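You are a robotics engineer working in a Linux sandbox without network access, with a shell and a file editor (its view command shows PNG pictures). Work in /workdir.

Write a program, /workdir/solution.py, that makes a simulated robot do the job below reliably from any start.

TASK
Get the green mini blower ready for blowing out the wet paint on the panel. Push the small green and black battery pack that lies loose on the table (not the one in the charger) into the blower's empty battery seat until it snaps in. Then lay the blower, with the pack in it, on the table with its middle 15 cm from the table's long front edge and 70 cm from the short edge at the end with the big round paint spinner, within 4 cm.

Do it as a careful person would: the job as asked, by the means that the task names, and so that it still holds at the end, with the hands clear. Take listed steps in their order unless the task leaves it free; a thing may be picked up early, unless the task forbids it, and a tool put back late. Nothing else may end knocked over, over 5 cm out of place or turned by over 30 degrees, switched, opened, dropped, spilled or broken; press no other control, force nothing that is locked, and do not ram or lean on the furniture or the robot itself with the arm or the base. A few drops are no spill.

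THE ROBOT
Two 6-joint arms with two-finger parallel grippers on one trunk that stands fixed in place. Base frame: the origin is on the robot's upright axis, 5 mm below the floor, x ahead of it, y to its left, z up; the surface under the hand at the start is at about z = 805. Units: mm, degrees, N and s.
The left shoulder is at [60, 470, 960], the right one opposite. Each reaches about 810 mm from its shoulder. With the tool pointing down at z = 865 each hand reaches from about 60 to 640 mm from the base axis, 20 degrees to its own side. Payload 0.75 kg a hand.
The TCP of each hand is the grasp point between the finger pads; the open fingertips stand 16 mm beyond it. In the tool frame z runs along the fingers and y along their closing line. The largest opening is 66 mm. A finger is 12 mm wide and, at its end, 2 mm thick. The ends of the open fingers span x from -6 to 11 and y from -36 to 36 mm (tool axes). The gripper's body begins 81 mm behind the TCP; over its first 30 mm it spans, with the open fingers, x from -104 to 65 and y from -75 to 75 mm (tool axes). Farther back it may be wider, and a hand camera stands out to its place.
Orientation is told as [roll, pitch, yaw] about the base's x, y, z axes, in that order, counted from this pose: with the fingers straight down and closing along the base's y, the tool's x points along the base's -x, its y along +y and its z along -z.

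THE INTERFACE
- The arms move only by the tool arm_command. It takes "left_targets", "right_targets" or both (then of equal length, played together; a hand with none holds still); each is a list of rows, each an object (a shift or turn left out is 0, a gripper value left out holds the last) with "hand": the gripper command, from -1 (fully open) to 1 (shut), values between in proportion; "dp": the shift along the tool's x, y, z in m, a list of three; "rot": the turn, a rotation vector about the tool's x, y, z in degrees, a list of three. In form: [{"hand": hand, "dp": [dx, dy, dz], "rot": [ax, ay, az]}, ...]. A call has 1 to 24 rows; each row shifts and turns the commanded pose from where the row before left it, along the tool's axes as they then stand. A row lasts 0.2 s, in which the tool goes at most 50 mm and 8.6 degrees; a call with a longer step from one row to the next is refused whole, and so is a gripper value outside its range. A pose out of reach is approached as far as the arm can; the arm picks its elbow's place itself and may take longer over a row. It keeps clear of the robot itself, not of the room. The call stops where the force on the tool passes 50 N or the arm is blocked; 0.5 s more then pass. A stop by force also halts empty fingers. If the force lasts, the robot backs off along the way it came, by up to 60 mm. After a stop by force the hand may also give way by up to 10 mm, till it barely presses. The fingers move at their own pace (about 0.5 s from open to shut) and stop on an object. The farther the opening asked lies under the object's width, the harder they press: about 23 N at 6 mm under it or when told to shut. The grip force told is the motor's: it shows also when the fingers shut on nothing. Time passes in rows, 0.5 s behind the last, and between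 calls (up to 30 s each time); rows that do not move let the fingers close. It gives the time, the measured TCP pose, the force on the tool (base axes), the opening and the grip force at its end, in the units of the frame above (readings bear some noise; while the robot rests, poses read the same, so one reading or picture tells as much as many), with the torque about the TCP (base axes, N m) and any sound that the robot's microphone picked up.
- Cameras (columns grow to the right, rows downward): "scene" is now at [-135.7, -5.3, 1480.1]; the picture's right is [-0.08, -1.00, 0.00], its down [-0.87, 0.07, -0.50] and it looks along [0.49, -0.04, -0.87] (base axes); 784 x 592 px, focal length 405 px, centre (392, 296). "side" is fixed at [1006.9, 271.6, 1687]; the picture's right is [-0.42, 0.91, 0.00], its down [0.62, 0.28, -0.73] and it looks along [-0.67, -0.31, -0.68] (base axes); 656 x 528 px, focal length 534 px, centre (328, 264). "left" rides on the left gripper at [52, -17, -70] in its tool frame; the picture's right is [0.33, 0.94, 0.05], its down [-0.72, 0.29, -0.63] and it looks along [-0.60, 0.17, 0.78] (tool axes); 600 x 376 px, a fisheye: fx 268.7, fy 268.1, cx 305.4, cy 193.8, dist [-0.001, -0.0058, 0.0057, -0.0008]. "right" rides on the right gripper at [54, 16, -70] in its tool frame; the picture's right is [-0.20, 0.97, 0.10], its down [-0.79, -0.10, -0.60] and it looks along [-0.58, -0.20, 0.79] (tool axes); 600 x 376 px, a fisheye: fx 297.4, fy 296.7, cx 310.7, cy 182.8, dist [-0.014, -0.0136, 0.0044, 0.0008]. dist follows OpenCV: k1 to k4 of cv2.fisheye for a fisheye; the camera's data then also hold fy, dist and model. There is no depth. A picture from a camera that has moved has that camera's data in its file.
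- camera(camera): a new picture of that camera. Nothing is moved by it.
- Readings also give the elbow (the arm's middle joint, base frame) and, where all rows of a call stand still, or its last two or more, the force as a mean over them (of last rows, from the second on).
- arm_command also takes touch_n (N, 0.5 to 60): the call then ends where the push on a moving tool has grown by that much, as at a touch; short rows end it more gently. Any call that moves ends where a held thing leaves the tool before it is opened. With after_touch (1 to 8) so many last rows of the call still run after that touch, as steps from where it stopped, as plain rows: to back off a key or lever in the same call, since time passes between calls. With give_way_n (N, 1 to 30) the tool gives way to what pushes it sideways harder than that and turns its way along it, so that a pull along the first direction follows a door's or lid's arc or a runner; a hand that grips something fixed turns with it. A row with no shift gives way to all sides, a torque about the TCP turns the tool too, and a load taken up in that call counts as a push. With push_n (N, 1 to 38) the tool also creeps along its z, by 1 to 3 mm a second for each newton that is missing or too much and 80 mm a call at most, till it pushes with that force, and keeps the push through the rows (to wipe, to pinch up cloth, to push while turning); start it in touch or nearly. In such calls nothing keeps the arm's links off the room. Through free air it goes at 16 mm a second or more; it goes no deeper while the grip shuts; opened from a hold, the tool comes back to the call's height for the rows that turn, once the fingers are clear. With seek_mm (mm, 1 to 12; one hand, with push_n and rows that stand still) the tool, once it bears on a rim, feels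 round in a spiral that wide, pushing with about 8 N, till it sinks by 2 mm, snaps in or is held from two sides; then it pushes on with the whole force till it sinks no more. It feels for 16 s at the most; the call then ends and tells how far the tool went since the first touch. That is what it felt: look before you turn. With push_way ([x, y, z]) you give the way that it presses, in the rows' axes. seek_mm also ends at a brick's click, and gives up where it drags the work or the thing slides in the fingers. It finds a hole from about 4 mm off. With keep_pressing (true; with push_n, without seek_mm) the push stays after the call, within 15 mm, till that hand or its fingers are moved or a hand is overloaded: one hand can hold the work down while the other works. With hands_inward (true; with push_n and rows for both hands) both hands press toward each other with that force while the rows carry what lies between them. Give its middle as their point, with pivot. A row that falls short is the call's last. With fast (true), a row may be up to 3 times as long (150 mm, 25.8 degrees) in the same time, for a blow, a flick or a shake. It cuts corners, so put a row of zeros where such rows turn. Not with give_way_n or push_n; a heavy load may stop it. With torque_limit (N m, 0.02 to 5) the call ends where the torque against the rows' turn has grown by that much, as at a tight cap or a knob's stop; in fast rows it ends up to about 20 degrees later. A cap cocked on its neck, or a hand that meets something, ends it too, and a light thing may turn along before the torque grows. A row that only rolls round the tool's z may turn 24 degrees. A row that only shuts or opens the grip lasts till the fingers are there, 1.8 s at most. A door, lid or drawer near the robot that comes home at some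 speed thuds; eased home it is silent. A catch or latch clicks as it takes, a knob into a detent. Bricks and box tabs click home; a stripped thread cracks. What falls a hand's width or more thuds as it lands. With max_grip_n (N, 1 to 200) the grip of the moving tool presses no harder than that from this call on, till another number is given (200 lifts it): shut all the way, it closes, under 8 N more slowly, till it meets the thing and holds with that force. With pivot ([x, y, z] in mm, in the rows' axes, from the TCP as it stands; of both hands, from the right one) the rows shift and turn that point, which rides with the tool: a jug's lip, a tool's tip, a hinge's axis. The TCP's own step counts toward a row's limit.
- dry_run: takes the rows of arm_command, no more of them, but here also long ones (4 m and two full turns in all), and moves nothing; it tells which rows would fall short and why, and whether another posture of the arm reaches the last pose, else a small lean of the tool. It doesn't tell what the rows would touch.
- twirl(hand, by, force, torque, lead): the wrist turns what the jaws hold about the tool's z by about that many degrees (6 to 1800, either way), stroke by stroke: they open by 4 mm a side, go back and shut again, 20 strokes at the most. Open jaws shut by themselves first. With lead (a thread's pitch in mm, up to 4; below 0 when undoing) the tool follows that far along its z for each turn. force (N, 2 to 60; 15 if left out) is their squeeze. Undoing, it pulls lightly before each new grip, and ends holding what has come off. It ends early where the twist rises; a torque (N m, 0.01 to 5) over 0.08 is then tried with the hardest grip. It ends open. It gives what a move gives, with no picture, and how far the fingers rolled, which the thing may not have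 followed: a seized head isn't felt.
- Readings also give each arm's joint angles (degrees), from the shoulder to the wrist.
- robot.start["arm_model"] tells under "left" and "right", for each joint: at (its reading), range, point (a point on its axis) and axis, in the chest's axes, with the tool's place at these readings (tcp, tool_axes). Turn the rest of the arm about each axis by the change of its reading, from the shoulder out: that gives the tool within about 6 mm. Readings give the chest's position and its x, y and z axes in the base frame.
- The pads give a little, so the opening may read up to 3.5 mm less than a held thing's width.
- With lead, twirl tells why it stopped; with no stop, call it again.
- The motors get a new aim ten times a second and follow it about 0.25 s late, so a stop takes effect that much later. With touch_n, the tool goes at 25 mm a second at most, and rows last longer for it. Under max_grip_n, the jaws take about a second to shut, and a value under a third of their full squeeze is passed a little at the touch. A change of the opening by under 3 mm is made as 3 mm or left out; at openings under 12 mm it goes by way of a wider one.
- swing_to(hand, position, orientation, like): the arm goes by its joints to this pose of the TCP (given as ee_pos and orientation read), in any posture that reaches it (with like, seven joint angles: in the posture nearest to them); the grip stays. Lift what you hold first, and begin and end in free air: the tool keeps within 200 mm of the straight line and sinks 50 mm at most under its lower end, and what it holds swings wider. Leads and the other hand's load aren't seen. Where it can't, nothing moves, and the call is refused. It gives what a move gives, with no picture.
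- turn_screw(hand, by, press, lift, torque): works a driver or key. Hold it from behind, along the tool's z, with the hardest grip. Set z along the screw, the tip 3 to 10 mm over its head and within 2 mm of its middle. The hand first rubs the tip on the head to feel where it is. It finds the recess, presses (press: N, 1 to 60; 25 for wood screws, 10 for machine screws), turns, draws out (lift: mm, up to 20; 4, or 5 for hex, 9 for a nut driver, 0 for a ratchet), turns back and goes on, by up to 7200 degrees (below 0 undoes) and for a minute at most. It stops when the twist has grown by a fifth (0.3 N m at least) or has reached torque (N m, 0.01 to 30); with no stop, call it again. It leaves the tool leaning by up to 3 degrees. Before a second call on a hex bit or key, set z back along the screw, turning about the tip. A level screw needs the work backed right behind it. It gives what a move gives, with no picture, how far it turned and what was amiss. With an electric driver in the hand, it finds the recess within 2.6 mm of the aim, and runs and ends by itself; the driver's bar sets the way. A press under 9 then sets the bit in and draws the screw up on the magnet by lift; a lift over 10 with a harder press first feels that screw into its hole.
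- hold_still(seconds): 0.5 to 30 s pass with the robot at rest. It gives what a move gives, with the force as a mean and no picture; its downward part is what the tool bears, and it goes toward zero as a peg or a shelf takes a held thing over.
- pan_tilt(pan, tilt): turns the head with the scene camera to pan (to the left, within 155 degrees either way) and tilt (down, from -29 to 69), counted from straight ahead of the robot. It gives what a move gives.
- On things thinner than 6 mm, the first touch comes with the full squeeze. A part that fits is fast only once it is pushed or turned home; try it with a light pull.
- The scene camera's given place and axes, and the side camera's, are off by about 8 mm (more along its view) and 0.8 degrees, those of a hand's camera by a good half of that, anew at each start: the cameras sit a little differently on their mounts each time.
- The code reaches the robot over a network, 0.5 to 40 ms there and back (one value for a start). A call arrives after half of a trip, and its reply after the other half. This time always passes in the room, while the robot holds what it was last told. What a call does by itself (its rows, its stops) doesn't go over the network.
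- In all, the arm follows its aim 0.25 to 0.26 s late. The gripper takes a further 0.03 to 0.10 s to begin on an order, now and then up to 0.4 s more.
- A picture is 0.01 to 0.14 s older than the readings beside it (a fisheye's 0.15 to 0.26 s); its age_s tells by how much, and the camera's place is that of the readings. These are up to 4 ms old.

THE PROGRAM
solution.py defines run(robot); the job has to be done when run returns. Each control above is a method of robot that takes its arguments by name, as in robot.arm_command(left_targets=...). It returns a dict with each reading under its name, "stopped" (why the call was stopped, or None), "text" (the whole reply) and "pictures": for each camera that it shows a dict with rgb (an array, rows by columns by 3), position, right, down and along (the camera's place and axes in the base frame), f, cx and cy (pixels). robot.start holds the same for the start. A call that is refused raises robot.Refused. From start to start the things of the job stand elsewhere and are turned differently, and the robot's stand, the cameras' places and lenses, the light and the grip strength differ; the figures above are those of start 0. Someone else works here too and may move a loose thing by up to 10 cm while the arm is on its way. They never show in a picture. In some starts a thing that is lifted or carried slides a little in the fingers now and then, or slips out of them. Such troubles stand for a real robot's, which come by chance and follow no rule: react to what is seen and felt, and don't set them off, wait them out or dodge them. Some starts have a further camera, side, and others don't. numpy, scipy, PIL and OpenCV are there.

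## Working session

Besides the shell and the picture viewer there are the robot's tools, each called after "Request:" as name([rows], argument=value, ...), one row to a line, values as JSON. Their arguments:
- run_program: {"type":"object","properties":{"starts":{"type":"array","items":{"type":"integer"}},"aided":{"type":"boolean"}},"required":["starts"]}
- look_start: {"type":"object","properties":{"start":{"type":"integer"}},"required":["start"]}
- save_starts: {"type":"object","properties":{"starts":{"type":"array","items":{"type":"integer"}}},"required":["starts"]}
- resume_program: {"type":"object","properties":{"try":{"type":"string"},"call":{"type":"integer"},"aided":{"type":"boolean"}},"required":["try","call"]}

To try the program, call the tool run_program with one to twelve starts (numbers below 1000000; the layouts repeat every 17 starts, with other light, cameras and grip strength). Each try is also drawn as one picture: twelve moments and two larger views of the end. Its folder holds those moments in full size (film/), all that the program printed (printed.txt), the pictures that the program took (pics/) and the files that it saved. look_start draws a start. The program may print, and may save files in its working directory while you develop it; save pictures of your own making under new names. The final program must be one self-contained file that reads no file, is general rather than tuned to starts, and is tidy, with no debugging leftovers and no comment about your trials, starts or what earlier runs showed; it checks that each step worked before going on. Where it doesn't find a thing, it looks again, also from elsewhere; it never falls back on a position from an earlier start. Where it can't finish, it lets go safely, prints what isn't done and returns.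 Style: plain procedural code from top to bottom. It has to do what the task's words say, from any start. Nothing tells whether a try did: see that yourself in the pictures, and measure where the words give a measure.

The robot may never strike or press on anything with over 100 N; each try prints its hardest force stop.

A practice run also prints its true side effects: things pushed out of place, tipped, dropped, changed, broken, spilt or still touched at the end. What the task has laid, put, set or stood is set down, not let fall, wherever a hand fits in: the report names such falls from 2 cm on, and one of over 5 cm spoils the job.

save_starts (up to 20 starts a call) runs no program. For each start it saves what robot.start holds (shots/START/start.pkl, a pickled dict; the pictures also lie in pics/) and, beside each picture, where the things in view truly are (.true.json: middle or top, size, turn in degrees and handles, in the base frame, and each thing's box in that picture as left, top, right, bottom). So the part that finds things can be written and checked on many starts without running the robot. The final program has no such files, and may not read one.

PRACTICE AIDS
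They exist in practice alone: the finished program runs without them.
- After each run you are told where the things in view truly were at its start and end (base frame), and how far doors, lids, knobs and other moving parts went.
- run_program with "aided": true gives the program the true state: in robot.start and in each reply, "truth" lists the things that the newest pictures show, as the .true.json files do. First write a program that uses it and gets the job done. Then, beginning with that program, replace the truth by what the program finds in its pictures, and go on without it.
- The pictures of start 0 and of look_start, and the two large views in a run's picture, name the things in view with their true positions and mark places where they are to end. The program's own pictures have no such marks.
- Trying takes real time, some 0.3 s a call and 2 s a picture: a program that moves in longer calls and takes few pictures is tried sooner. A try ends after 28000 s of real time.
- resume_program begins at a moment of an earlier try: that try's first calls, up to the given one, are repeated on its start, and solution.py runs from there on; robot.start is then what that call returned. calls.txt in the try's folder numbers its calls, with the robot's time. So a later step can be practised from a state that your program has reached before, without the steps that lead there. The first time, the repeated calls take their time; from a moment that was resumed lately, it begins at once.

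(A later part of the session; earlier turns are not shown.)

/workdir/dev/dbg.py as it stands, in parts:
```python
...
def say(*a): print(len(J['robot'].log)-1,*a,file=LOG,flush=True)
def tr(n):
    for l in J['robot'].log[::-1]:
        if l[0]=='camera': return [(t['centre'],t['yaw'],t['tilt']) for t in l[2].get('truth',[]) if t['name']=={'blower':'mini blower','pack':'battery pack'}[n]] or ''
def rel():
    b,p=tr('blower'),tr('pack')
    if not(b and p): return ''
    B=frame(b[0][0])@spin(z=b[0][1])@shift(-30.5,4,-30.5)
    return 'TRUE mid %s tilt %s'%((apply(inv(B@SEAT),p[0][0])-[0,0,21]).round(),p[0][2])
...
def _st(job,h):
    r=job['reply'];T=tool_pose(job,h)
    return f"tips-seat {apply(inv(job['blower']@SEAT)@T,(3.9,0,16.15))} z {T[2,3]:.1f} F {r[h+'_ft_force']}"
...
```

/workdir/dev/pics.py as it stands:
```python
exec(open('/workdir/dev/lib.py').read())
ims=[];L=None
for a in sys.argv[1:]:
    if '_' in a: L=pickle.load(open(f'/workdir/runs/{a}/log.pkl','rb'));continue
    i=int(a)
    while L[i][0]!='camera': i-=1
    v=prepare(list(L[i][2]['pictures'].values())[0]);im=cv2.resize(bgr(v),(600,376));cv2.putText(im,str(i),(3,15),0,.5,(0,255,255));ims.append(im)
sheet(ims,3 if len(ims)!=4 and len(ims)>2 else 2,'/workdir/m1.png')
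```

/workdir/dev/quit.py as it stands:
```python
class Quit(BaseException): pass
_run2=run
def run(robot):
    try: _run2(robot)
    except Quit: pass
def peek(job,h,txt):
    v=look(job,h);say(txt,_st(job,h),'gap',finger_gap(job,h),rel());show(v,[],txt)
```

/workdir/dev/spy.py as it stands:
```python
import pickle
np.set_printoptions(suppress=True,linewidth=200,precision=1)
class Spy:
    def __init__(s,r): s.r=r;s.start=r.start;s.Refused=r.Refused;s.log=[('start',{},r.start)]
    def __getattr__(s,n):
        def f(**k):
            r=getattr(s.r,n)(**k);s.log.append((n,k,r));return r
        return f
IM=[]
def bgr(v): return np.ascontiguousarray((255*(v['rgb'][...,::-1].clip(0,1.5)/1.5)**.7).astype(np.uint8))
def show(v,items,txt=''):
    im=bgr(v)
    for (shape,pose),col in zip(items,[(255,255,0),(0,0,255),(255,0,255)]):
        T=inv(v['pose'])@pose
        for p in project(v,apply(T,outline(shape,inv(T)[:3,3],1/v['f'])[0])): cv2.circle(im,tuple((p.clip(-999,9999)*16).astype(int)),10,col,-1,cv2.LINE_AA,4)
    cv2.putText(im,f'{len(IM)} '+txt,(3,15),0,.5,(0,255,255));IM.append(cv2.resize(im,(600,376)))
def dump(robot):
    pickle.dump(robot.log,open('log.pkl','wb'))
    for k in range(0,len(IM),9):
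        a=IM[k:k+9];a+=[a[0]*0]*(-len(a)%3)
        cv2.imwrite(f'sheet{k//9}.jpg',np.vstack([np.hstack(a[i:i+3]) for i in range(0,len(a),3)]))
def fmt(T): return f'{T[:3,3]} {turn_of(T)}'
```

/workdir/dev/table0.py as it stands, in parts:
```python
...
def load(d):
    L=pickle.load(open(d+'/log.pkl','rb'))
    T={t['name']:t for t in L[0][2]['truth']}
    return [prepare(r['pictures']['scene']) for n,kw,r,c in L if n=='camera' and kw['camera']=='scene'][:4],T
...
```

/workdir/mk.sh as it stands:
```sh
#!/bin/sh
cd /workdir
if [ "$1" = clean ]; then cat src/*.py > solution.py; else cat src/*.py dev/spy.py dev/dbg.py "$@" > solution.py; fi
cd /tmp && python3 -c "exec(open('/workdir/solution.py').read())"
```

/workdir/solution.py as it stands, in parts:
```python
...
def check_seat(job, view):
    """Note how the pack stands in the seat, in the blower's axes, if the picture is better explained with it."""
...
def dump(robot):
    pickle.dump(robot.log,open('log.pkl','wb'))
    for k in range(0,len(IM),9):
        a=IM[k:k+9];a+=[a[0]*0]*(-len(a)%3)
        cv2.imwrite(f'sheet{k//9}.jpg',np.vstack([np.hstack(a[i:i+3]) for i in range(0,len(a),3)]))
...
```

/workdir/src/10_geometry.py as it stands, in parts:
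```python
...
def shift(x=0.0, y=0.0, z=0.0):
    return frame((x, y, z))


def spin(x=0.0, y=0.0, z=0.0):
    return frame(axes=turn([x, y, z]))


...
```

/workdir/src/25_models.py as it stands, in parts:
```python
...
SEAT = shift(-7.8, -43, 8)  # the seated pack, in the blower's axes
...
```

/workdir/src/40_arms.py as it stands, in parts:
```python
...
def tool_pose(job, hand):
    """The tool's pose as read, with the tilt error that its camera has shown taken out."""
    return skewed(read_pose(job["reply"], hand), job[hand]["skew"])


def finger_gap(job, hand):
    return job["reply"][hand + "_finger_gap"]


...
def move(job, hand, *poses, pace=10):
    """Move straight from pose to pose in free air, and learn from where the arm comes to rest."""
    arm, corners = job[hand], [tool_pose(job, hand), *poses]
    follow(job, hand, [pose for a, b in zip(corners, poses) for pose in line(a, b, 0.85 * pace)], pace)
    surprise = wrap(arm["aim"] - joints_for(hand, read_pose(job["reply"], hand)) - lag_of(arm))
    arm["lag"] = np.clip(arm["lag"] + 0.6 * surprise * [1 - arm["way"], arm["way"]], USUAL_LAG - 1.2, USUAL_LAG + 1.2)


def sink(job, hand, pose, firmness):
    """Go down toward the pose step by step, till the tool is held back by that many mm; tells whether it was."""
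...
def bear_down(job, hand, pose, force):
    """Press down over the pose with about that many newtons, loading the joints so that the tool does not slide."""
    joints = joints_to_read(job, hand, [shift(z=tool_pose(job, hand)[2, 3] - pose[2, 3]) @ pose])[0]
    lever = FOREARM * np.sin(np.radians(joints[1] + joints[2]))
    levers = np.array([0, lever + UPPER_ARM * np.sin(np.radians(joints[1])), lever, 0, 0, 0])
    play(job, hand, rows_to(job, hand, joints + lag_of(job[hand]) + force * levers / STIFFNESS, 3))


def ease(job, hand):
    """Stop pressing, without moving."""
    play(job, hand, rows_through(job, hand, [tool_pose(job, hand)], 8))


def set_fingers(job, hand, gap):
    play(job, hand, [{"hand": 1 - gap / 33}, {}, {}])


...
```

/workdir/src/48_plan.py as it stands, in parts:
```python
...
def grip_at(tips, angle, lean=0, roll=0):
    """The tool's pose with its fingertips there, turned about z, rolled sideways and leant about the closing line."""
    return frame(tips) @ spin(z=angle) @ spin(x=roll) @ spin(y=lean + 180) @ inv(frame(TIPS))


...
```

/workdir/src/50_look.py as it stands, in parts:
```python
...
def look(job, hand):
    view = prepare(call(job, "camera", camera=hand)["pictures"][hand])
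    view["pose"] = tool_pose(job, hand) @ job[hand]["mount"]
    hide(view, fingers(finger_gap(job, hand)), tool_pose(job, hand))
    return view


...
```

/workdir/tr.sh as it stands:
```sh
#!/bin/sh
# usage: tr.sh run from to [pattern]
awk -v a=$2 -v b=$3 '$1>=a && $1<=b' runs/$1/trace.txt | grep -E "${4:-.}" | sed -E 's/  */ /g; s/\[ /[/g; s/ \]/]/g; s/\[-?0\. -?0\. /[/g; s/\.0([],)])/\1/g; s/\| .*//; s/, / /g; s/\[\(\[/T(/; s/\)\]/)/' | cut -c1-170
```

```bash
cd /workdir && cat runs/017_start19/trace.txt | cut -c1-200; python3 - <<'EOF'
import pickle
L=pickle.load(open('/workdir/runs/016_start19/log.pkl','rb'))
for i in range(124,136): print(i,L[i][0],L[i][2].get('heard'),L[i][2].get('right_finger_gap'),L[i][2].get('right_grip_force'),L[i][2].get('right_ee_pos'),L[i][2].get('right_ft_force'))
EOF
```

```text
1 at 26 tips-seat [ 1.3  0.3 35.9] z 862.2 F [5.4, 8.4, 22.1] gap 40.9 TRUE mid [-0. -1.  8.] tilt 3
2  bear 30 tips-seat [-1.  -0.6 30.9] z 857.2 F [6.5, 6.5, 21.3]
3 at 30 tips-seat [-1.  -0.6 30.9] z 857.2 F [6.5, 6.5, 21.3] gap 41.4 TRUE mid [ 2. -1.  8.] tilt 4
4  bear 34 tips-seat [-1.7 -1.1 27.4] z 853.6 F [4.3, 8.0, 28.6]
5 at 34 tips-seat [-1.7 -1.1 27.4] z 853.6 F [4.3, 8.0, 28.6] gap 40.3 TRUE mid [ 1. -2.  8.] tilt 4
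6  bear 38 tips-seat [-1.1 -1.  27.2] z 853.4 F [8.5, 13.4, 39.4]
7 at 38 tips-seat [-1.1 -1.  27.2] z 853.4 F [8.5, 13.4, 39.4] gap 40.1 TRUE mid [ 1. -1.  8.] tilt 4
9 eased tips-seat [-1.4 -0.5 27.6] z 853.8 F [-8.1, -12.1, 3.1] gap 40.3 TRUE mid [ 1. -1.  8.] tilt 4
11 open tips-seat [-1.1 -0.9 27.8] z 854.0 F [-2.4, -4.1, 3.0] gap 58.1 TRUE mid [ 2.  2. 10.] tilt 14
13 END [([349.0, 2.0, 837.0], 25.0, 0)] [([332.0, -47.0, 845.0], 24.0, 14)] cpu 1
124 arm_command None 40.9 33.1 [335.1, -42.9, 862.3] [5.1, 8.2, 22.6]
125 arm_command None 40.9 33.1 [334.7, -43.3, 861.5] [5.3, 6.3, 24.6]
126 arm_command None 40.9 32.8 [333.1, -46.0, 854.2] [-1.2, -3.8, 20.7]
127 arm_command None 40.9 32.8 [333.4, -45.6, 853.9] [8.4, 13.1, 38.1]
128 hold_still None 39.7 28.5 [333.6, -45.5, 854.0] [10.2, 15.6, 29.2]
129 arm_command None 39.5 32.9 [333.4, -45.2, 853.3] [-2.6, -3.6, 3.3]
130 arm_command None 57.4 0.1 [333.1, -45.2, 853.8] [-4.1, -4.2, 4.1]
131 arm_command None 57.6 0.1 [333.8, -44.0, 890.2] [-1.6, -0.1, -8.7]
132 arm_command None 65.5 0.1 [334.4, -44.0, 891.6] [3.5, 7.4, -4.8]
133 arm_command None 65.5 0.0 [334.5, -44.0, 891.7] [0.5, 1.7, -7.5]
134 arm_command None 65.5 0.1 [334.5, -44.0, 891.7] [0.6, 1.1, -7.8]
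135 arm_command None 65.5 0.2 [336.6, -42.5, 941.0] [-1.1, -0.5, -8.1]
```

View /workdir/runs/017_start19/sheet0.jpg

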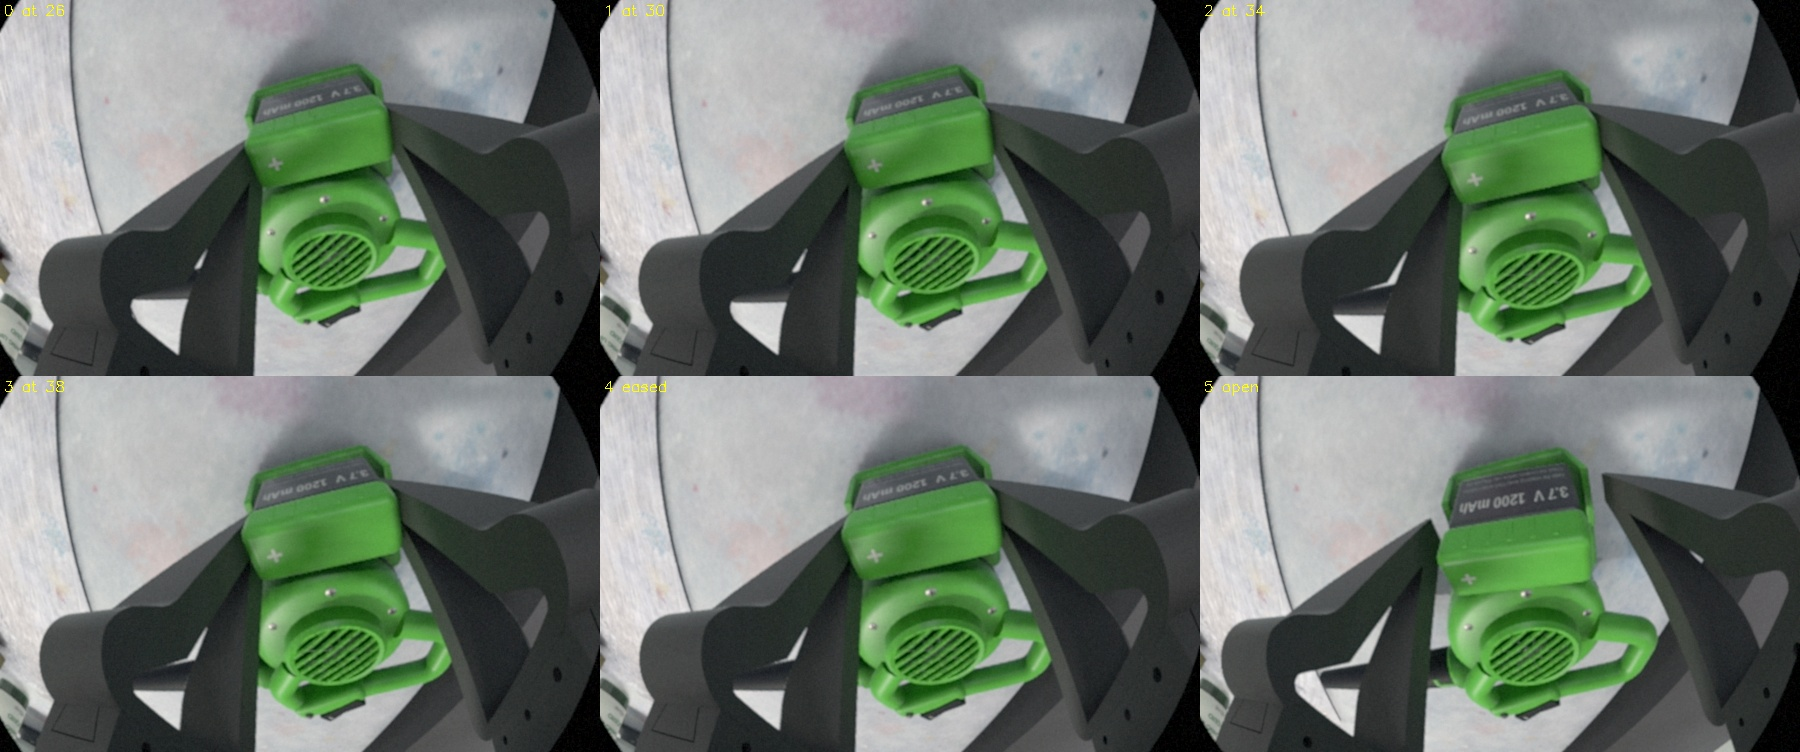

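```bash
cd /workdir && cut -c1-150 runs/015_start14/trace.txt | grep -v -E 'track|homed|search' | head -20; python3 dev/state.py 016_start19 128 && cat > dev/x4.py <<'EOF'
def FIRST(job):
    h='right';seat=job['blower']@SEAT
    ease(job,h);peek(job,h,'eased')
    piv=seat@shift(z=20)
    move(job,h,shift(z=1.5)@piv@spin(x=-11)@inv(piv)@tool_pose(job,h),pace=5);peek(job,h,'leant')
    set_fingers(job,h,58);peek(job,h,'open')
    job['held']=None
    top=seat@grip_at((0,0,62),90)
    move(job,h,shift(z=35)@tool_pose(job,h),top,pace=8);peek(job,h,'up')
    set_fingers(job,h,14)
    sink(job,h,shift(z=-26)@top,4);peek(job,h,'touch')
    for f in range(10,50,4):
        bear_down(job,h,top,f);peek(job,h,'at %d'%f)
        if job['snapped']: break
    ease(job,h);move(job,h,top);peek(job,h,'end')
    raise Quit
EOF
./mk.sh dev/st.py dev/quit.py dev/x4.py
```

```text
2 seat 0.93 score 0.020 [-0.2  1.2  2.4] [11.1 -0.5  0.1] top [-0.5 -6.8  1.6] TRUE mid [-1. -4.  0.] tilt 11
2 straighten
2 TAKE blower right width 41 lean -11 roll -0 cost 1.8 [ 440.3 -155.9  787.7] [-0.  -0.  24.1] -> [ 440.3 -155.9  787.7] [-0.  -0.  24.1]
12   gap 40.8 27.2
14  bear 10 tips-seat [ 0.4  0.8 34.6] z 846.7 F [-9.6, -6.5, 7.8]
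15 let_go
24 seat 0.94 score 0.097 [-0.5 -0.5  3.3] [ 0.2 -0.5 -0. ] top [-0.9 -0.6  3.3] TRUE mid [-0.  0.  0.] tilt 0
26 END [([472.0, -152.0, 822.0], 19.0, 0)] [([448.0, -201.0, 821.0], 19.0, 0)] cpu 4
```

Request:
resume_program(try="016_start19", call=128, aided=true)

```text
start 19: the program ran to its end; ended at 204 s after 27 calls; force stops 0; side effects: the hand isn't clear of blower/battery; picture: runs/018_start19/film.png
truly, at the start (base frame, mm): mini blower middle [282.0, 44.0, 837.0], turned -134.0 degrees; pouring table front top [325.0, -62.0, 807.0], turned -89.0 degrees; blower impeller middle [306.0, 63.0, 862.0], turned to -0.0 degrees (shut 0.0, open 360.0); blower switch middle [332.0, 32.0, 861.0], turned to 8.0 degrees (shut 8.0, open -8.0); battery pack middle [338.0, -256.0, 828.0], turned -107.0 degrees; crimson paint pot middle [563.0, -389.0, 831.0], turned -29.0 degrees; crimson paint lid middle [563.0, -389.0, 812.0], turned -29.0 degrees
truly, at the end (base frame, mm): mini blower middle [346.0, 2.0, 837.0], turned 15.0 degrees; pouring table front top [325.0, -62.0, 807.0], turned -89.0 degrees; battery pack middle [319.0, -46.0, 837.0], turned 15.0 degrees; blower impeller middle [315.0, -2.0, 862.0], turned to 0.0 degrees (shut 0.0, open 360.0); blower switch middle [310.0, 37.0, 861.0], turned to 8.0 degrees (shut 8.0, open -8.0); crimson paint pot middle [563.0, -389.0, 831.0], turned -29.0 degrees; crimson paint lid middle [563.0, -389.0, 812.0], turned -29.0 degrees; wet painted panel middle [761.0, 58.0, 824.0], turned -76.0 degrees
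truly, parts that move: blower impeller turns from 0 (shut) to 360 (open) degrees: -0 at the start, -0 to -0 on the way, 0 at the end; blower switch turns from 8 (shut) to -8 (open) degrees: 8 at the start, 8 to 8 on the way, 8 at the end
```

```bash
cd /workdir && grep -v bear runs/018_start19/trace.txt | cut -c1-200
```

```text
2 eased tips-seat [-1.7 -0.9 27.3] z 853.5 F [-3.8, -3.6, 4.7] gap 39.5 TRUE mid [ 2. -2.  8.] tilt 3
4 leant tips-seat [-0.6 -0.6 30.6] z 855.8 F [-8.7, -19.0, 0.0] gap 39.5 TRUE mid [ 0.  2. 10.] tilt 12
6 open tips-seat [-0.8 -0.4 31.1] z 856.3 F [-6.7, -14.4, 1.6] gap 57.6 TRUE mid [ 0.  2. 10.] tilt 12
8 up tips-seat [ 0.3 -0.8 62.4] z 888.7 F [9.0, 15.5, -1.4] gap 57.6 TRUE mid [ 2.  2. 10.] tilt 13
15  sink True tips-seat [ 1.9  0.9 53.2] z 879.5 F [3.3, 2.9, 8.3] short 17.2
16 touch tips-seat [ 1.9  0.9 53.2] z 879.5 F [3.3, 2.9, 8.3] gap 14.2 TRUE mid [2. 2. 8.] tilt 15
18 at 10 tips-seat [-1.4 -0.1 48.5] z 874.8 F [-3.6, -5.7, 6.6] gap 14.4 TRUE mid [1. 0. 6.] tilt 4
20 at 14 tips-seat [-2.6 -0.9 45.7] z 872.0 F [4.3, 5.4, 15.3] gap 14.4 TRUE mid [-0. -0.  2.] tilt 3
21    HEARD snap
22 at 18 tips-seat [-2.4 -1.  44. ] z 870.3 F [1.6, 2.5, 19.0] gap 14.4 TRUE mid [-0. -0.  2.] tilt 4
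25 end tips-seat [-0.  -1.1 60.7] z 887.0 F [0.5, -0.9, -8.1] gap 14.4 TRUE mid [-0. -0.  2.] tilt 4
27 END [([346.0, 2.0, 837.0], 15.0, 0)] [([319.0, -46.0, 837.0], 15.0, 4)] cpu 1
```

```bash
cd /workdir && python3 - <<'EOF'
import pickle
L=pickle.load(open('/workdir/runs/018_start19/log.pkl','rb'))
for i,l in enumerate(L):
    r=l[2]
    if l[0]=='camera': print(i,'   ',[(t['centre'],t['yaw'],t['tilt']) for t in r['truth'] if t['name'] in('mini blower','battery pack')])
    else: print(i,r.get('heard'),r.get('right_ee_pos'),r.get('right_ft_force'))
EOF
for r in runs/012_start1[0245] runs/012_start20; do echo $r; grep -E 'sink|bear|HEARD| seat' $r/trace.txt | awk '/sink/{on=1} on{print} /HEARD.*snap/{getline; print; exit}' | tail -9 | cut -c1-150; done
```

```text
0 None [333.5, -45.7, 853.9] [9.8, 14.8, 29.6]
1 None [333.3, -45.2, 853.5] [-3.8, -3.6, 4.7]
2     [([347.0, 1.0, 837.0], 26.0, 0), ([332.0, -52.0, 844.0], 27.0, 3)]
3 None [332.8, -41.8, 855.8] [-8.7, -19.0, 0.0]
4     [([348.0, -2.0, 837.0], 27.0, 0), ([331.0, -52.0, 845.0], 26.0, 12)]
5 None [332.5, -41.7, 856.3] [-6.7, -14.4, 1.6]
6     [([356.0, 2.0, 837.0], 26.0, 0), ([338.0, -48.0, 845.0], 25.0, 12)]
7 None [334.5, -44.6, 888.7] [9.0, 15.5, -1.4]
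8     [([347.0, -6.0, 837.0], 15.0, 0), ([321.0, -51.0, 845.0], 14.0, 13)]
9 None [334.2, -44.4, 888.7] [5.2, 11.1, -3.8]
10 None [334.1, -44.1, 887.0] [1.8, 3.6, 5.3]
11 None [334.8, -44.8, 884.5] [2.9, 3.2, 5.7]
12 None [334.2, -45.0, 881.0] [-3.3, -7.6, 2.7]
13 None [334.2, -44.8, 880.8] [-4.4, -8.2, 5.4]
14 None [334.8, -43.4, 880.7] [2.2, 1.5, 6.3]
15 None [335.1, -42.5, 879.5] [3.3, 2.9, 8.3]
16     [([347.0, -4.0, 837.0], 15.0, 0), ([321.0, -49.0, 844.0], 13.0, 15)]
17 None [332.8, -44.8, 874.8] [-3.6, -5.7, 6.6]
18     [([345.0, 1.0, 837.0], 15.0, 0), ([319.0, -46.0, 841.0], 15.0, 4)]
19 None [332.2, -46.0, 872.0] [4.3, 5.4, 15.3]
20     [([346.0, 2.0, 837.0], 15.0, 0), ([319.0, -46.0, 838.0], 15.0, 3)]
21 snap [332.4, -46.0, 870.3] [1.6, 2.5, 19.0]
22     [([346.0, 2.0, 837.0], 15.0, 0), ([319.0, -46.0, 837.0], 15.0, 4)]
23 None [332.3, -45.8, 870.3] [-3.9, -7.4, 5.9]
24 None [334.3, -45.0, 887.0] [0.5, -0.9, -8.1]
25     [([346.0, 2.0, 837.0], 15.0, 0), ([319.0, -46.0, 837.0], 15.0, 4)]
26 None [334.5, -44.8, 887.5] [0.3, -1.2, -8.5]
27     [([346.0, 2.0, 837.0], 15.0, 0), ([319.0, -46.0, 837.0], 15.0, 4)]
runs/012_start10
168  sink False tips-seat [ 0.9 -0.4 39.7] z 864.3 F [3.0, 1.9, 5.7] short -0.2
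174  sink False tips-seat [ 2.4  1.  29.9] z 854.5 F [4.9, 2.8, 7.8] short 3.7
190  sink True tips-seat [ 1.2  2.2 50.6] z 875.2 F [2.5, 4.6, 11.3] short 8.8
191  bear 6 tips-seat [ 1.1  2.2 50.5] z 875.1 F [-4.7, -3.4, 8.0]
192  bear 10 tips-seat [ 1.1  1.9 50.4] z 875.0 F [0.3, 1.2, 11.5]
193  bear 14 tips-seat [-0.3  0.8 49.6] z 874.2 F [-11.8, -9.1, 10.7]
194  bear 18 tips-seat [-0.2  0.9 49.2] z 873.8 F [8.0, 7.6, 19.3]
195    HEARD snap
195  bear 22 tips-seat [-1.6  0.3 42.3] z 866.9 F [-2.3, -1.0, 14.5]
runs/012_start12
156  sink True tips-seat [-1.2  2.1 35.7] z 870.9 F [0.0, 0.1, 12.5] short 9.5
170  sink True tips-seat [-2.8 -0.4 57.6] z 892.9 F [5.4, 6.3, 11.1] short 15.8
171  bear 6 tips-seat [-3.1 -1.  57.2] z 892.5 F [-8.0, -6.7, 6.4]
172  bear 10 tips-seat [-2.6 -2.  51.9] z 887.2 F [-2.4, -3.0, 5.5]
173  bear 14 tips-seat [-2.  -1.2 50.8] z 886.1 F [2.1, 2.5, 13.9]
174  bear 18 tips-seat [-2.9 -1.3 49.7] z 885.0 F [-3.9, -0.9, 16.6]
175  bear 22 tips-seat [-3.  -1.4 49.4] z 884.7 F [3.0, 5.8, 19.4]
176    HEARD snap
176  bear 26 tips-seat [-1.9 -2.6 41.6] z 876.9 F [4.4, 8.6, 22.1]
runs/012_start14
107 seat 0.03 0.65 0.93 0.00 0.64 0.93 0.03 0.60 0.92 0.00 0.56 0.93 None
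134  sink False tips-seat [ 0.1  0.2 41.1] z 854.7 F [-3.4, -2.7, 3.7] short 0.4
140  sink False tips-seat [ 1.3  1.7 31.2] z 844.8 F [-8.7, -7.3, 4.5] short 5.0
156  sink True tips-seat [ 1.7  0.1 51.2] z 865.4 F [3.1, 1.3, 8.5] short 9.4
157  bear 6 tips-seat [-0.4 -0.6 49.5] z 863.7 F [-2.2, -2.9, 5.8]
158  bear 10 tips-seat [-0.4 -0.5 48.4] z 862.6 F [5.1, 2.6, 11.2]
159  bear 14 tips-seat [-0.6 -0.5 46.8] z 861.0 F [5.3, 2.2, 11.8]
160    HEARD snap
160  bear 18 tips-seat [-1.1  1.8 45. ] z 859.2 F [2.6, 1.9, 15.4]
runs/012_start15
169  sink False tips-seat [ 1.9  1.2 33.3] z 860.0 F [2.9, 0.9, 14.0] short 7.1
186  sink True tips-seat [ 3.7 -0.4 52.7] z 880.0 F [6.3, 5.7, 12.7] short 11.0
187  bear 6 tips-seat [ 3.4 -0.4 52.7] z 879.9 F [3.2, 1.2, 7.5]
188  bear 10 tips-seat [ 3.2 -0.3 52.7] z 879.9 F [7.7, 5.7, 12.1]
189  bear 14 tips-seat [ 2.3 -0.3 51.7] z 878.9 F [1.9, 0.2, 12.1]
190  bear 18 tips-seat [ 0.6 -0.1 50.4] z 877.6 F [-0.3, -1.0, 15.1]
191  bear 22 tips-seat [ 0.2 -0.4 49.7] z 876.9 F [9.1, 7.9, 24.3]
192    HEARD snap
192  bear 26 tips-seat [-1.5 -0.8 42.6] z 869.8 F [6.0, 2.5, 17.0]
runs/012_start20
124 seat 0.00 0.70 0.95 0.24 0.74 0.95 0.28 0.74 0.94 0.15 0.74 0.95 None
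132 seat 0.02 0.66 0.94 0.03 0.62 0.93 0.03 0.61 0.93 0.01 0.56 0.94 None
165  sink False tips-seat [-0.2 -0.4 39.3] z 853.3 F [-10.5, -8.9, 2.4] short -0.5
171  sink False tips-seat [ 0.2  1.1 28.1] z 842.1 F [-7.9, -8.4, 5.7] short 1.9
192  sink True tips-seat [ 0.4 -0.  51. ] z 865.2 F [-3.1, -4.5, 9.3] short 9.2
193  bear 6 tips-seat [ 0.5  0.  50.5] z 864.7 F [-7.9, -10.1, 5.8]
194  bear 10 tips-seat [ 0.5 -0.  48.7] z 862.9 F [6.5, 4.6, 11.8]
195    HEARD snap
195  bear 14 tips-seat [-0.8 -0.6 43.4] z 857.6 F [5.1, 4.8, 11.6]
```

```bash
cd /workdir && cat > dev/quit.py <<'EOF'
class Quit(BaseException): pass
_run2=run
def run(robot):
    try: _run2(robot)
    except Quit: pass
def peek(job,h,txt):
    v=look(job,h);say(txt,_st(job,h),'gap',finger_gap(job,h),rel(),tr('blower'));show(v,[],txt)
EOF
cat > dev/x4.py <<'EOF'
def FIRST(job):
    h='right';seat=job['blower']@SEAT
    ease(job,h);peek(job,h,'eased')
    move(job,h,shift(z=4)@tool_pose(job,h),pace=5);peek(job,h,'lifted')
    set_fingers(job,h,58);peek(job,h,'open')
    job['held']=None
    top=seat@grip_at((0,0,62),90)
    move(job,h,shift(z=35)@tool_pose(job,h),top,pace=8);peek(job,h,'up')
    set_fingers(job,h,14)
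    sink(job,h,shift(z=-26)@top,4);peek(job,h,'touch')
    for f in range(10,50,4):
        bear_down(job,h,top,f);peek(job,h,'at %d'%f)
        if job['snapped']: break
    ease(job,h);move(job,h,top);peek(job,h,'end')
    raise Quit
EOF
./mk.sh dev/st.py dev/quit.py dev/x4.py
```

```text
(no output)
```

Request:
resume_program(try="016_start19", call=128, aided=true)

```text
start 19: the program ran to its end; ended at 216 s after 46 calls; force stops 0; side effects: none; picture: runs/019_start19/film.png
truly, at the start (base frame, mm): mini blower middle [282.0, 44.0, 837.0], turned -134.0 degrees; pouring table front top [325.0, -62.0, 807.0], turned -89.0 degrees; blower impeller middle [306.0, 63.0, 862.0], turned to -0.0 degrees (shut 0.0, open 360.0); blower switch middle [332.0, 32.0, 861.0], turned to 8.0 degrees (shut 8.0, open -8.0); battery pack middle [338.0, -256.0, 828.0], turned -107.0 degrees; crimson paint pot middle [563.0, -389.0, 831.0], turned -29.0 degrees; crimson paint lid middle [563.0, -389.0, 812.0], turned -29.0 degrees
truly, at the end (base frame, mm): mini blower middle [352.0, 7.0, 837.0], turned 31.0 degrees; pouring table front top [325.0, -62.0, 807.0], turned -89.0 degrees; blower impeller middle [323.0, -5.0, 862.0], turned to -0.0 degrees (shut 0.0, open 360.0); battery pack middle [352.0, -65.0, 820.0], turned 32.0 degrees; blower switch middle [307.0, 31.0, 861.0], turned to 8.0 degrees (shut 8.0, open -8.0); crimson paint pot middle [563.0, -389.0, 831.0], turned -29.0 degrees; crimson paint lid middle [563.0, -389.0, 812.0], turned -29.0 degrees; wet painted panel middle [761.0, 58.0, 824.0], turned -76.0 degrees
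truly, parts that move: blower impeller turns from 0 (shut) to 360 (open) degrees: -0 at the start, -0 to -0 on the way, -0 at the end; blower switch turns from 8 (shut) to -8 (open) degrees: 8 at the start, 8 to 8 on the way, 8 at the end
```

```bash
cd /workdir && ./tr.sh 019_start19 0 100 | grep -v bear
```

```text
2 eased tips-seat [-1.7 -0.9 27.3] z 853.5 F [-3.9 -3.7 4.6] gap 39.5 TRUE mid [2. -2. 8.] tilt 3 T(347 1 837] 26 0)
4 lifted tips-seat [-2.1 -0.3 31.3] z 857.5 F [4.5 7.3 -6.7] gap 39.5 TRUE mid [1. -2. 10.] tilt 3 T(347 1 839] 26 2)
6 open tips-seat [-1.8 -0.2 32.6] z 858.8 F [3.4 6.7 -5.5] gap 57.6 TRUE mid [2. -19. -14.] tilt 104 T(349 4 837] 31 0)
8 up tips-seat [1.9 -0.6 64.2] z 890.5 F [12.9 18.5 -1.6] gap 57.6 TRUE mid [2. -19. -14.] tilt 104 T(349 4 837] 31 0)
20 sink False tips-seat [34.9] z 861.2 F [3.3 5.5 5.1] short -1.1
21 touch tips-seat [34.9] z 861.2 F [3.3 5.5 5.1] gap 14.4 TRUE mid [2. -19. -14.] tilt 104 T(349 4 837] 31 0)
23 at 10 tips-seat [-3.1 -2. 27.7] z 854.0 F [2.1 3.1 6] gap 14.4 TRUE mid [2. -19. -14.] tilt 104 T(349 4 837] 31 0)
25 at 14 tips-seat [-4.9 -3.3 18.] z 844.3 F [2.3 4.6 6.6] gap 14.2 TRUE mid [2. -22. -12.] tilt 90 T(349 4 837] 31 0)
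27 at 18 tips-seat [-1.7 -1.5 17.6] z 843.9 F [0.9 2.7 18.4] gap 14.1 TRUE mid [2. -22. -12.] tilt 90 T(351 6 837] 31 0)
29 at 22 tips-seat [-1.6 -1.5 17.6] z 843.9 F [3.3 7.1 23.4] gap 14.1 TRUE mid [3. -22. -12.] tilt 90 T(351 6 837] 31 0)
31 at 26 tips-seat [-1.5 -1.6 17.6] z 843.9 F [6.5 11.4 27.7] gap 14.1 TRUE mid [3. -22. -12.] tilt 90 T(351 6 837] 31 0)
33 at 30 tips-seat [-1.5 -1.6 17.6] z 843.9 F [-7.7 -11.9 21.3] gap 14.1 TRUE mid [2. -23. -14.] tilt 90 T(351 7 838] 31 0)
35 at 34 tips-seat [-1.4 -1.6 17.6] z 843.9 F [3.7 7.5 31] gap 14.1 TRUE mid [3. -22. -14.] tilt 90 T(351 6 838] 31 0)
37 at 38 tips-seat [-1.4 -1.6 17.7] z 844.0 F [2.6 4.9 32.5] gap 14.1 TRUE mid [3. -22. -14.] tilt 90 T(351 6 838] 31 0)
39 at 42 tips-seat [-1.4 -1.7 17.6] z 843.9 F [1.7 2.9 34] gap 14.1 TRUE mid [3. -22. -14.] tilt 90 T(351 6 838] 31 0)
41 at 46 tips-seat [-1.4 -1.8 17.6] z 843.9 F [6.1 12.2 39.4] gap 14.1 TRUE mid [3. -22. -14.] tilt 90 T(351 6 838] 31 0)
44 end tips-seat [-0. -0.1 60.7] z 887.0 F [-1.8 -1.7 -8.3] gap 14.4 TRUE mid [1. -23. -16.] tilt 102 T(352 7 837] 31 0)
46 END T(352 7 837] 31 0) [([352 -65 820] 32 102)] cpu 1
```

```bash
cd /workdir && cat > dev/collect.py <<'EOF'
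"""collect.py RUN... : replay runs and save the views given to check_seat."""
import sys,pickle,os,numpy as np
os.makedirs('/workdir/data',exist_ok=True)
for run_ in sys.argv[1:]:
    L=pickle.load(open(f'/workdir/runs/{run_}/log.pkl','rb'))
    src=open(f'/workdir/runs/{run_}/solution.py').read().split('import pickle\n')[0]
    G={};exec(src,G);D=[]
    class Stop(BaseException): pass
    class Fake:
        start=L[0][2];i=0
        class Refused(Exception): pass
        def __getattr__(s,name):
            def f(**k):
                s.i+=1
                if s.i>=len(L) or L[s.i][0]!=name or s.i>last: raise Stop
                return L[s.i][2]
            return f
    last=max([int(l.split()[0]) for l in open(f'/workdir/runs/{run_}/trace.txt') if l.split()[1:2]==['seat']][:16])
    R=Fake();c=G['check_seat'];G['print']=lambda *a:None
    def cs(job,view):
        D.append(dict(run=run_,call=R.i,pic=list(L[R.i][2]['pictures'].values())[0],pose=view['pose'].copy(),free=view['free']>0,blower=job['blower'].copy(),truth=L[R.i][2].get('truth'),snapped=job['snapped']));return c(job,view)
    G['check_seat']=cs
    try: G['run'](R)
    except Stop: pass
    pickle.dump(D,open(f'/workdir/data/{run_}.pkl','wb'));print(run_,len(D),R.i,last)
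EOF
export OMP_NUM_THREADS=1 OPENBLAS_NUM_THREADS=1
(python3 dev/collect.py 016_start{14,25,17,18,19,21} 012_start14 > /tmp/c1.txt 2>&1 &) ; (python3 dev/collect.py 016_start{22,23,24,26,28,30} > /tmp/c2.txt 2>&1 &)
for s in 25 18 30; do echo == $s; grep -B9 'SETBACK.*come to rest' runs/016_start$s/trace.txt | sed -E 's/  */ /g' | cut -c1-150; done
```

```text
== 25
131 TAKE pack right width 41 lean -0 roll -0 cost 1.3 [ 370.7 -253.7 797.1] [ 0. -0. -99.3] -> [ 380. -211.9 792.7] [ 0. 0. 18.9]
133 track right pack 0.79 0.78 0.78 0.78 [ 367.9 -252.9 795.6] [ 0. 0. -99.6] skew [-2.3 -1.8] [([369.0, -253.0, 815.0], -99.0, 0)]
135 track right pack 0.90 [ 368.1 -253.5 795.7] [ 0. 0. -99.8] skew [-2.5 -1.8] [([369.0, -253.0, 815.0], -99.0, 0)]
135 homed [ 1.8 2.2 -1.5] [-0.5 -0.2 -0.2]
138 track right pack 0.99 [ 368. -253.8 795.5] [ 0. 0. -99.9] skew [-2.6 -1.8] [([369.0, -253.0, 815.0], -99.0, 0)]
140 track right pack 0.95 [ 367.8 -253.6 795.5] [ 0. -0. -99.8] skew [-2.6 -1.6] [([369.0, -253.0, 815.0], -99.0, 0)]
140 homed [ 0.1 -0.3 1.2] [-0.3 0.4 0.1]
142 track right pack 0.98 [ 367.7 -253.7 795.7] [ 0. -0. -99.8] skew [-2.7 -1.3] [([369.0, -253.0, 815.0], -99.0, 0)]
144 track right pack 0.98 [ 367.9 -254. 795.4] [ -0. 0. -99.8] skew [-2.6 -1.4] [([369.0, -253.0, 815.0], -99.0, 0)]
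144 !! SETBACK home_in the right hand does not come to rest at the pack
== 18
134 put_pack_in
134 TAKE pack right width 41 lean 0 roll 0 cost 3.4 [ 508.1 -226. 807.6] [ 0. 0. -83.] -> [ 470.8 -187.7 807.8] [ 0. -0. -4.9]
136 track right pack 0.76 0.76 0.75 0.76 [ 507.9 -227.2 805.2] [ 0. 0. -83.5] skew [-0.1 -3.1] [([506.0, -223.0, 827.0], -82.0, 0)]
138 track right pack 0.86 [ 506.7 -227.6 806.1] [ 0. 0. -83.4] skew [-0.3 -3.3] [([506.0, -223.0, 827.0], -82.0, 0)]
138 homed [-2.9 2. 0.8] [ 0. -0.1 -0. ]
141 track right pack 0.92 [ 506.9 -227.4 806.8] [ 0. 0. -83.5] skew [-0.7 -3.1] [([506.0, -223.0, 827.0], -82.0, 0)]
141 homed [-0.7 0.2 0.4] [ 0.1 -0.2 -0.1]
143 track right pack 0.91 [ 505.8 -227.8 808.1] [ 0. -0. -83.1] skew [-1.4 -2.4] [([506.0, -223.0, 827.0], -82.0, 0)]
145 track right pack 0.99 [ 506.3 -227.5 806.9] [ -0. 0. -83.2] skew [-1.1 -2.7] [([506.0, -223.0, 827.0], -82.0, 0)]
145 !! SETBACK home_in the right hand does not come to rest at the pack
== 30
269 track left blower 0.88 [316.5 -14.5 803.6] [ 0. 0. 22.1] skew [-1.7 3.8] [([344.0, -4.0, 840.0], 26.0, 0)]
269 homed [-1.4 3.6 2.9] [ 0.1 -0.2 -0.4]
272 track left blower 0.89 [316.5 -14.6 804. ] [-0. -0. 22.] skew [-1.5 3.9] [([344.0, -4.0, 840.0], 26.0, 0)]
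274 track left blower 0.87 [316.3 -14.9 803.8] [ 0. -0. 21.9] skew [-1.6 3.9] [([344.0, -4.0, 840.0], 26.0, 0)]
276 track left blower 0.89 [316.4 -14.8 803.9] [ 0. -0. 21.9] skew [-1.6 3.9] [([344.0, -4.0, 840.0], 26.0, 0)]
278 track left blower 0.88 [315.9 -14.8 803.9] [-0. 0. 21.9] skew [-1.5 3.9] [([344.0, -4.0, 840.0], 26.0, 0)]
278 homed [-0.8 1.1 -1. ] [-0. 0.1 0.2]
280 track left blower 0.87 [316.3 -14.6 804.1] [-0. 0. 21.9] skew [-1.4 3.9] [([344.0, -4.0, 840.0], 26.0, 0)]
282 track left blower 0.87 [316.3 -14.6 804.2] [ 0. -0. 21.8] skew [-1.5 4. ] [([344.0, -4.0, 840.0], 26.0, 0)]
282 !! SETBACK home_in the left hand does not come to rest at the blower
```

```bash
cd /workdir && cat dev/jl.py; python3 dev/jl.py 016_start25 136 145; python3 dev/jl.py 016_start18 138 146; python3 dev/jl.py 016_start30 275 283
```

```text
exec(open('/workdir/dev/lib.py').read())
run_,a,b=sys.argv[1],int(sys.argv[2]),int(sys.argv[3])
L=pickle.load(open(f'/workdir/runs/{run_}/log.pkl','rb'))
aim={h:read_pose(L[0][2],h) for h in HANDS}
for i,(n,k,r) in enumerate(L):
    for h in HANDS:
        if h+'_targets' in k:
            for row in k[h+'_targets']: aim[h]=aim[h]@frame(np.array(row.get('dp',[0,0,0]))*1000,turn(row.get('rot',[0,0,0])))
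            if r['stopped']: aim[h]=read_pose(r,h)
            if a<=i<=b:
                q=joints_for(h,read_pose(r,h));A=joints_for(h,aim[h])
                print(i,h[0],len(k[h+'_targets']),read_pose(r,h)[:3,3].round(1),'q',q,'aim-q',wrap(A-q),'F',np.round(r[h+'_ft_force']),r['stopped'] or '')
136 r 3 [ 371.1 -251.8  877.4] q [33.29 24.24 98.46  4.   56.85 40.76] aim-q [-0.11  0.86 -0.03 -0.45  0.37  0.21] F [2. 1. 6.] 
137 r 5 [ 370.6 -252.6  854. ] q [ 33.27  26.76 100.04   4.09  52.98  40.36] aim-q [-0.37  1.02 -0.18 -0.43  0.41  0.12] F [1. 1. 7.] 
139 r 3 [ 371.5 -254.5  852.1] q [32.81 27.08 99.99  4.43 53.01 40.1 ] aim-q [-0.13  0.84 -0.57 -0.8   0.54  0.63] F [-9. -4.  1.] 
141 r 4 [ 371.3 -251.8  838.7] q [ 33.28  28.8  100.47   4.3   50.69  40.6 ] aim-q [-0.01  0.76  0.22 -1.    0.09  0.38] F [3. 1. 7.] 
143 r 4 [ 373.  -253.   842.5] q [ 33.27  27.94 100.92   3.65  50.09  40.78] aim-q [-0.33 -1.12  0.23 -0.62  0.18  0.04] F [12.  9. -4.] 
145 r 1 [ 373.7 -253.2  844.5] q [ 33.18  27.63 100.94   3.66  50.1   40.69] aim-q [-0.18 -1.02  0.17 -0.73  0.15  0.29] F [12.  9. -3.] 
139 r 3 [ 513.5 -225.5  884.9] q [27.62 49.66 54.55  1.87 78.31 20.73] aim-q [-0.04  0.02  0.93 -0.47 -0.26  0.37] F [4. 3. 5.] 
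140 r 5 [ 511.4 -226.7  864.3] q [27.6  50.25 57.57  1.92 74.48 20.58] aim-q [-0.11  0.3   0.75 -0.33 -0.07 -0.25] F [3. 3. 6.] 
142 r 4 [ 510.5 -225.1  848.9] q [27.57 51.72 58.01  2.58 73.09 20.29] aim-q [-0.15 -0.19  1.44 -0.31 -0.78 -0.07] F [-4. -2.  3.] 
144 r 4 [ 508.3 -227.6  844.8] q [27.43 50.85 60.42  2.63 70.79 19.85] aim-q [-0.13 -2.35  1.09 -0.48 -0.44 -0.2 ] F [20. 13. -4.] 
146 r 1 [ 508.4 -228.1  844.1] q [27.39 50.81 60.64  2.6  70.53 19.81] aim-q [-0.09 -2.06  0.92 -0.37 -0.23 -0.13] F [20. 11. -3.] 
275 l 4 [318.9 -16.  888.5] q [-60.69  49.72  54.08  -3.74  68.78  50.51] aim-q [-0.23 -3.21  2.44 -0.14 -0.9   0.16] F [ 14. -24.  -1.] 
277 l 4 [317.3 -14.3 890.2] q [-60.82  49.43  54.23  -3.53  69.32  50.33] aim-q [-0.19 -3.11  2.24  0.02 -0.5  -0.07] F [  9. -15.  -4.] 
279 l 5 [316.6 -19.1 879.6] q [-61.02  50.38  54.68  -3.88  67.22  50.1 ] aim-q [-0.2  -0.55  2.62 -0.   -1.29 -0.01] F [ 3. -4.  7.] 
281 l 4 [318.7 -17.8 877.2] q [-60.8   50.39  55.14  -3.8   66.62  50.42] aim-q [-0.1  -1.67  2.21  0.1  -0.96  0.12] F [ 4. -8.  1.] 
283 l 1 [319.4 -18.8 877.2] q [-60.78  50.45  55.06  -3.83  66.36  50.43] aim-q [-0.02 -1.69  1.73  0.11 -0.77  0.17] F [-2.  3. -0.] 
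```

```bash
cd /workdir && ./tr.sh 016_start14 0 100 'TAKE|SETB|search|press_on|straigh' ; echo; ./tr.sh 016_start25 0 80 'TAKE|SETB|search blower|press_on|straigh'; echo; ./tr.sh 016_start17 0 1000 'SETB|straigh'; ./tr.sh 016_start18 0 1000 'SETB|straigh'; echo; ./tr.sh 016_start30 70 240 'TAKE|SETB|hold|HEARD|sink|press_on|straigh'
```

```text
19 search blower head 0.86 [418.9 41.9 805.] [-70.] T(438 14 822] -70 0) 
22 search blower hand 0.89 [426.5 39.6 788.] [-2.1 -0.2 -68.2] T(438 14 822] -70 0) 
27 search pack head 0.90 [426.8 -284.9 789.4] [-51.6] 
29 search blower hand 0.51 [413.8 -1.6 790.3] [2.1 -2.4 -71.] T(438 14 822] -70 0) 
29 search pack hand 0.87 [427.7 -291.2 787.6] [-1.5 -2.5 -52.4] T(426 -283 812] -57 0) 
29 TAKE blower right width 49 lean -20 roll -0 cost 6.7 [429.1 44.2 789.4] [-68.2] -> [412.9 -167.1 789.4] [24.5]
69 search blower head 0.88 [421.7 -155.3 789.4] [19.1] T(451 -148 822] 19 0) 
71 search blower hand 0.88 [416.1 -156.3 786.1] [-0.9 0.6 23.2] T(451 -148 822] 19 0) 
75 search pack head 0.90 [428.8 -286.3 786.9] [125.3] 
77 search blower hand 0.89 [406. -153.7 785.5] [0.9 1.6 24.5] T(451 -148 822] 19 0) 
77 search pack hand 0.79 [425.5 -285.9 788.] [0.1 -0.6 -52.9] T(426 -283 812] -57 0) 
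79 search blower hand 0.89 [420. -154. 786.2] [-0.3 -0.9 23.4] T(451 -148 822] 19 0) 
79 TAKE pack right width 41 lean -0 roll -0 cost 1.2 [424.3 -285.6 788.1] [-52.9] -> [437.5 -233.6 783.4] [24.5]

19 search blower head 0.84 [399.8 23.4 805.] [21.8] T(438 31 825] 22 0) 
22 search blower hand 0.90 [403.9 25.9 798.8] [2.1 2.1 22.2] T(438 31 825] 22 0) 
29 search blower hand 0.92 [415.9 28.7 797.2] [0.5 -0.6 22.7] T(438 31 825] 22 0) 
29 TAKE blower right width 35 lean -20 roll 0 cost 3.8 [409.8 21.8 796.4] [22.3] -> [352.6 -140. 796.4] [17.9]
33 !! SETBACK track the blower is no longer where it was
41 search blower head 0.88 [360.2 84.1 796.4] [26.1] T(391 94 825] 26 0) 
44 search blower hand 0.91 [369.8 85.3 801.7] [0.7 -1.2 25.3] T(391 94 825] 26 0) 
51 search blower hand 0.91 [366.9 85.4 795.] [-0.3 0.3 26.1] T(391 94 825] 26 0) 
51 TAKE blower right width 35 lean -30 roll -0 cost 5.2 [367.9 83.6 800.6] [25.3] -> [358.9 -131.2 800.6] [17.9]
64 !! SETBACK next_step stopped in row 8 (right hand): the held thing left the tool; the commanded pose is now the measured one
72 search blower head 0.85 [325.3 40.9 800.6] [43.] T(355 59 825] 43 0) 
75 search blower hand 0.91 [330.7 40.5 797.8] [0.6 0.3 43.4] T(355 59 825] 43 0) 

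173 straighten
445 straighten
455 !! SETBACK take the fingers missed the blower
61 straighten
71 !! SETBACK take the fingers missed the blower
145 !! SETBACK home_in the right hand does not come to rest at the pack
255 straighten

70 TAKE pack right width 41 lean 0 roll -0 cost 1.0 [371.3 -215.2 808.5] [-42.5] -> [378.1 -170. 804.1] [19.7]
82 hold 1.00 slid [-0.1 -0.4 -0.9] [-0.6 -0.6 -0.3] T(371 -212 848] -42 0)
84 hold 0.80 slid [-0.3 -0.3 4.6] [0.2 -1.2 -0.4] T(371 -187 834] -4 2)
86 hold 0.78 slid [-0.1 -0.8 5.7] [0.5 -0.3 0.] T(374 -168 840] 20 1)
86 !! SETBACK put_pack_in the pack has slid too far down to be pushed in
92 sink True tips-seat [1. -40.7 27.2] z 857.4 F [6.2 4.6 17.2] short 60.2
117 TAKE pack right width 41 lean 0 roll 0 cost 0.0 [376.3 -167.7 809.1] [19.5] -> [375.8 -170. 807.6] [18.7]
129 hold 1.00 slid [-1.2] [-0. 0.8 0.3] T(374 -168 848] 20 0)
131 hold 1.00 slid [0. 0.1 -1.4] [-0. 0.9 0.2] T(375 -169 846] 19 1)
133 hold 1.00 slid [0. 0.2 -1.6] [-0.1 1.1 0.3] T(373 -166 868] 20 0)
135 !! SETBACK check_hold the pack has shifted in the fingers
153 sink True tips-seat [0.3 -37.8 19.7] z 850.3 F [3.5 2.8 15.5] short 33.4
174 TAKE pack right width 41 lean 0 roll 0 cost 1.6 [373.4 -166.8 807.8] [19.] -> [348.3 -90.7 805.9] [25.8]
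186 hold 0.79 slid [-0.3 1.4 7.5] [-1.9 -0.2 -0.2] T(371 -167 841] 20 1)
187 !! SETBACK put_pack_in stopped in row 6 (right hand): the held thing left the tool; the commanded pose is now the measured one
205 TAKE pack right width 41 lean 0 roll 0 cost 1.1 [365.2 -156.6 807.5] [24.7] -> [348.3 -90.3 805.7] [26.]
219 hold 0.98 slid [-0.2 1.5 -1.5] [-0.7 -0.3 0.] T(366 -155 850] 25 1)
221 hold 0.82 slid [-0.1 1.1 -0.4] [-0.5 0.3 0.3] T(347 -91 844] 27 0)
223 hold 0.97 slid [-0. 1.2 -0.6] [-0.5 0.6 0.4] T(347 -86 870] 27 0)
225 hold 0.88 slid [-0.3 1.6 -1.7] [-0.6 1.4 0.8] T(332 -61 866] 27 1)
227 hold 0.90 slid [0.1 1.2 -0.7] [-0.3 0.8 0.6] T(330 -53 864] 27 2)
231 sink False tips-seat [-2. -1.7 46.1] z 875.7 F [6.6 11.5 0.4] short -1.2
234 sink False tips-seat [-1.2 -0.4 42.6] z 872.2 F [9.9 14.7 -1.8] short 0.3
```

```bash
cd /workdir && ./tr.sh 016_start14 190 263 'TAKE|SETB|search' ; python3 dev/pt.py 016_start30 130 166;  ./tr.sh 016_start30 135 166 'SETB|search'; python3 dev/pics.py 016_start30 133 135; cat /tmp/c1.txt /tmp/c2.txt
```

```text
191 search blower head 0.76 [419.3 -156.5 786.3] [19.7] T(446 -148 822] 20 0) 
193 search blower hand 0.85 [413. -155.7 785.9] [-0.3 -0.2 23.9] T(446 -148 822] 20 0) 
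193 TAKE blower right width 49 lean 30 roll -0 cost 5.4 [419.3 -156.5 786.3] [19.7] -> [371.8 141.8 786.2] [-5.8]
196 !! SETBACK track the blower is no longer where it was
203 search blower head 0.78 [419.4 -156.3 786.2] [19.6] T(446 -148 822] 20 0) 
206 search blower hand 0.86 [413.2 -155.2 786.5] [-0.2 0.1 23.8] T(446 -148 822] 20 0) 
206 TAKE blower right width 49 lean 30 roll -0 cost 5.4 [419.4 -156.3 786.2] [19.6] -> [371.8 141.8 786.7] [-5.8]
209 !! SETBACK track the blower is no longer where it was
216 search blower head 0.77 [419.1 -156.3 786.6] [19.7] T(446 -148 822] 20 0) 
218 search blower hand 0.83 [412.4 -153.9 786.6] [-0.4 -0.2 24.2] T(446 -148 822] 20 0) 
218 TAKE blower right width 49 lean 30 roll -0 cost 5.3 [419.1 -156.3 786.6] [19.7] -> [368.8 141.6 787.] [-5.8]
256 search blower head 0.86 [370.4 136.6 787.] [-10.1] T(398 126 822] -10 0) 
259 search blower hand 0.85 [364.5 134.6 788.9] [0.1 -0.2 -8.4] T(398 126 822] -10 0) 
131 [ -12. -124.    7.] yaw -8 tilt 1
133 [ -13. -120.   29.] yaw -7 tilt 0
135 [ -9. -91.  31.] yaw -7 tilt 1
166 [ -13. -120.   -9.] yaw -7 tilt 0
135 !! SETBACK check_hold the pack has shifted in the fingers
164 search blower head 0.85 [321.9 -10.1 806.4] [27.5] T(346 -1 840] 27 0) 
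166 search blower hand 0.88 [319.4 -13.2 805.6] [-0.3 -0. 25.9] T(346 -1 840] 27 0) 
```

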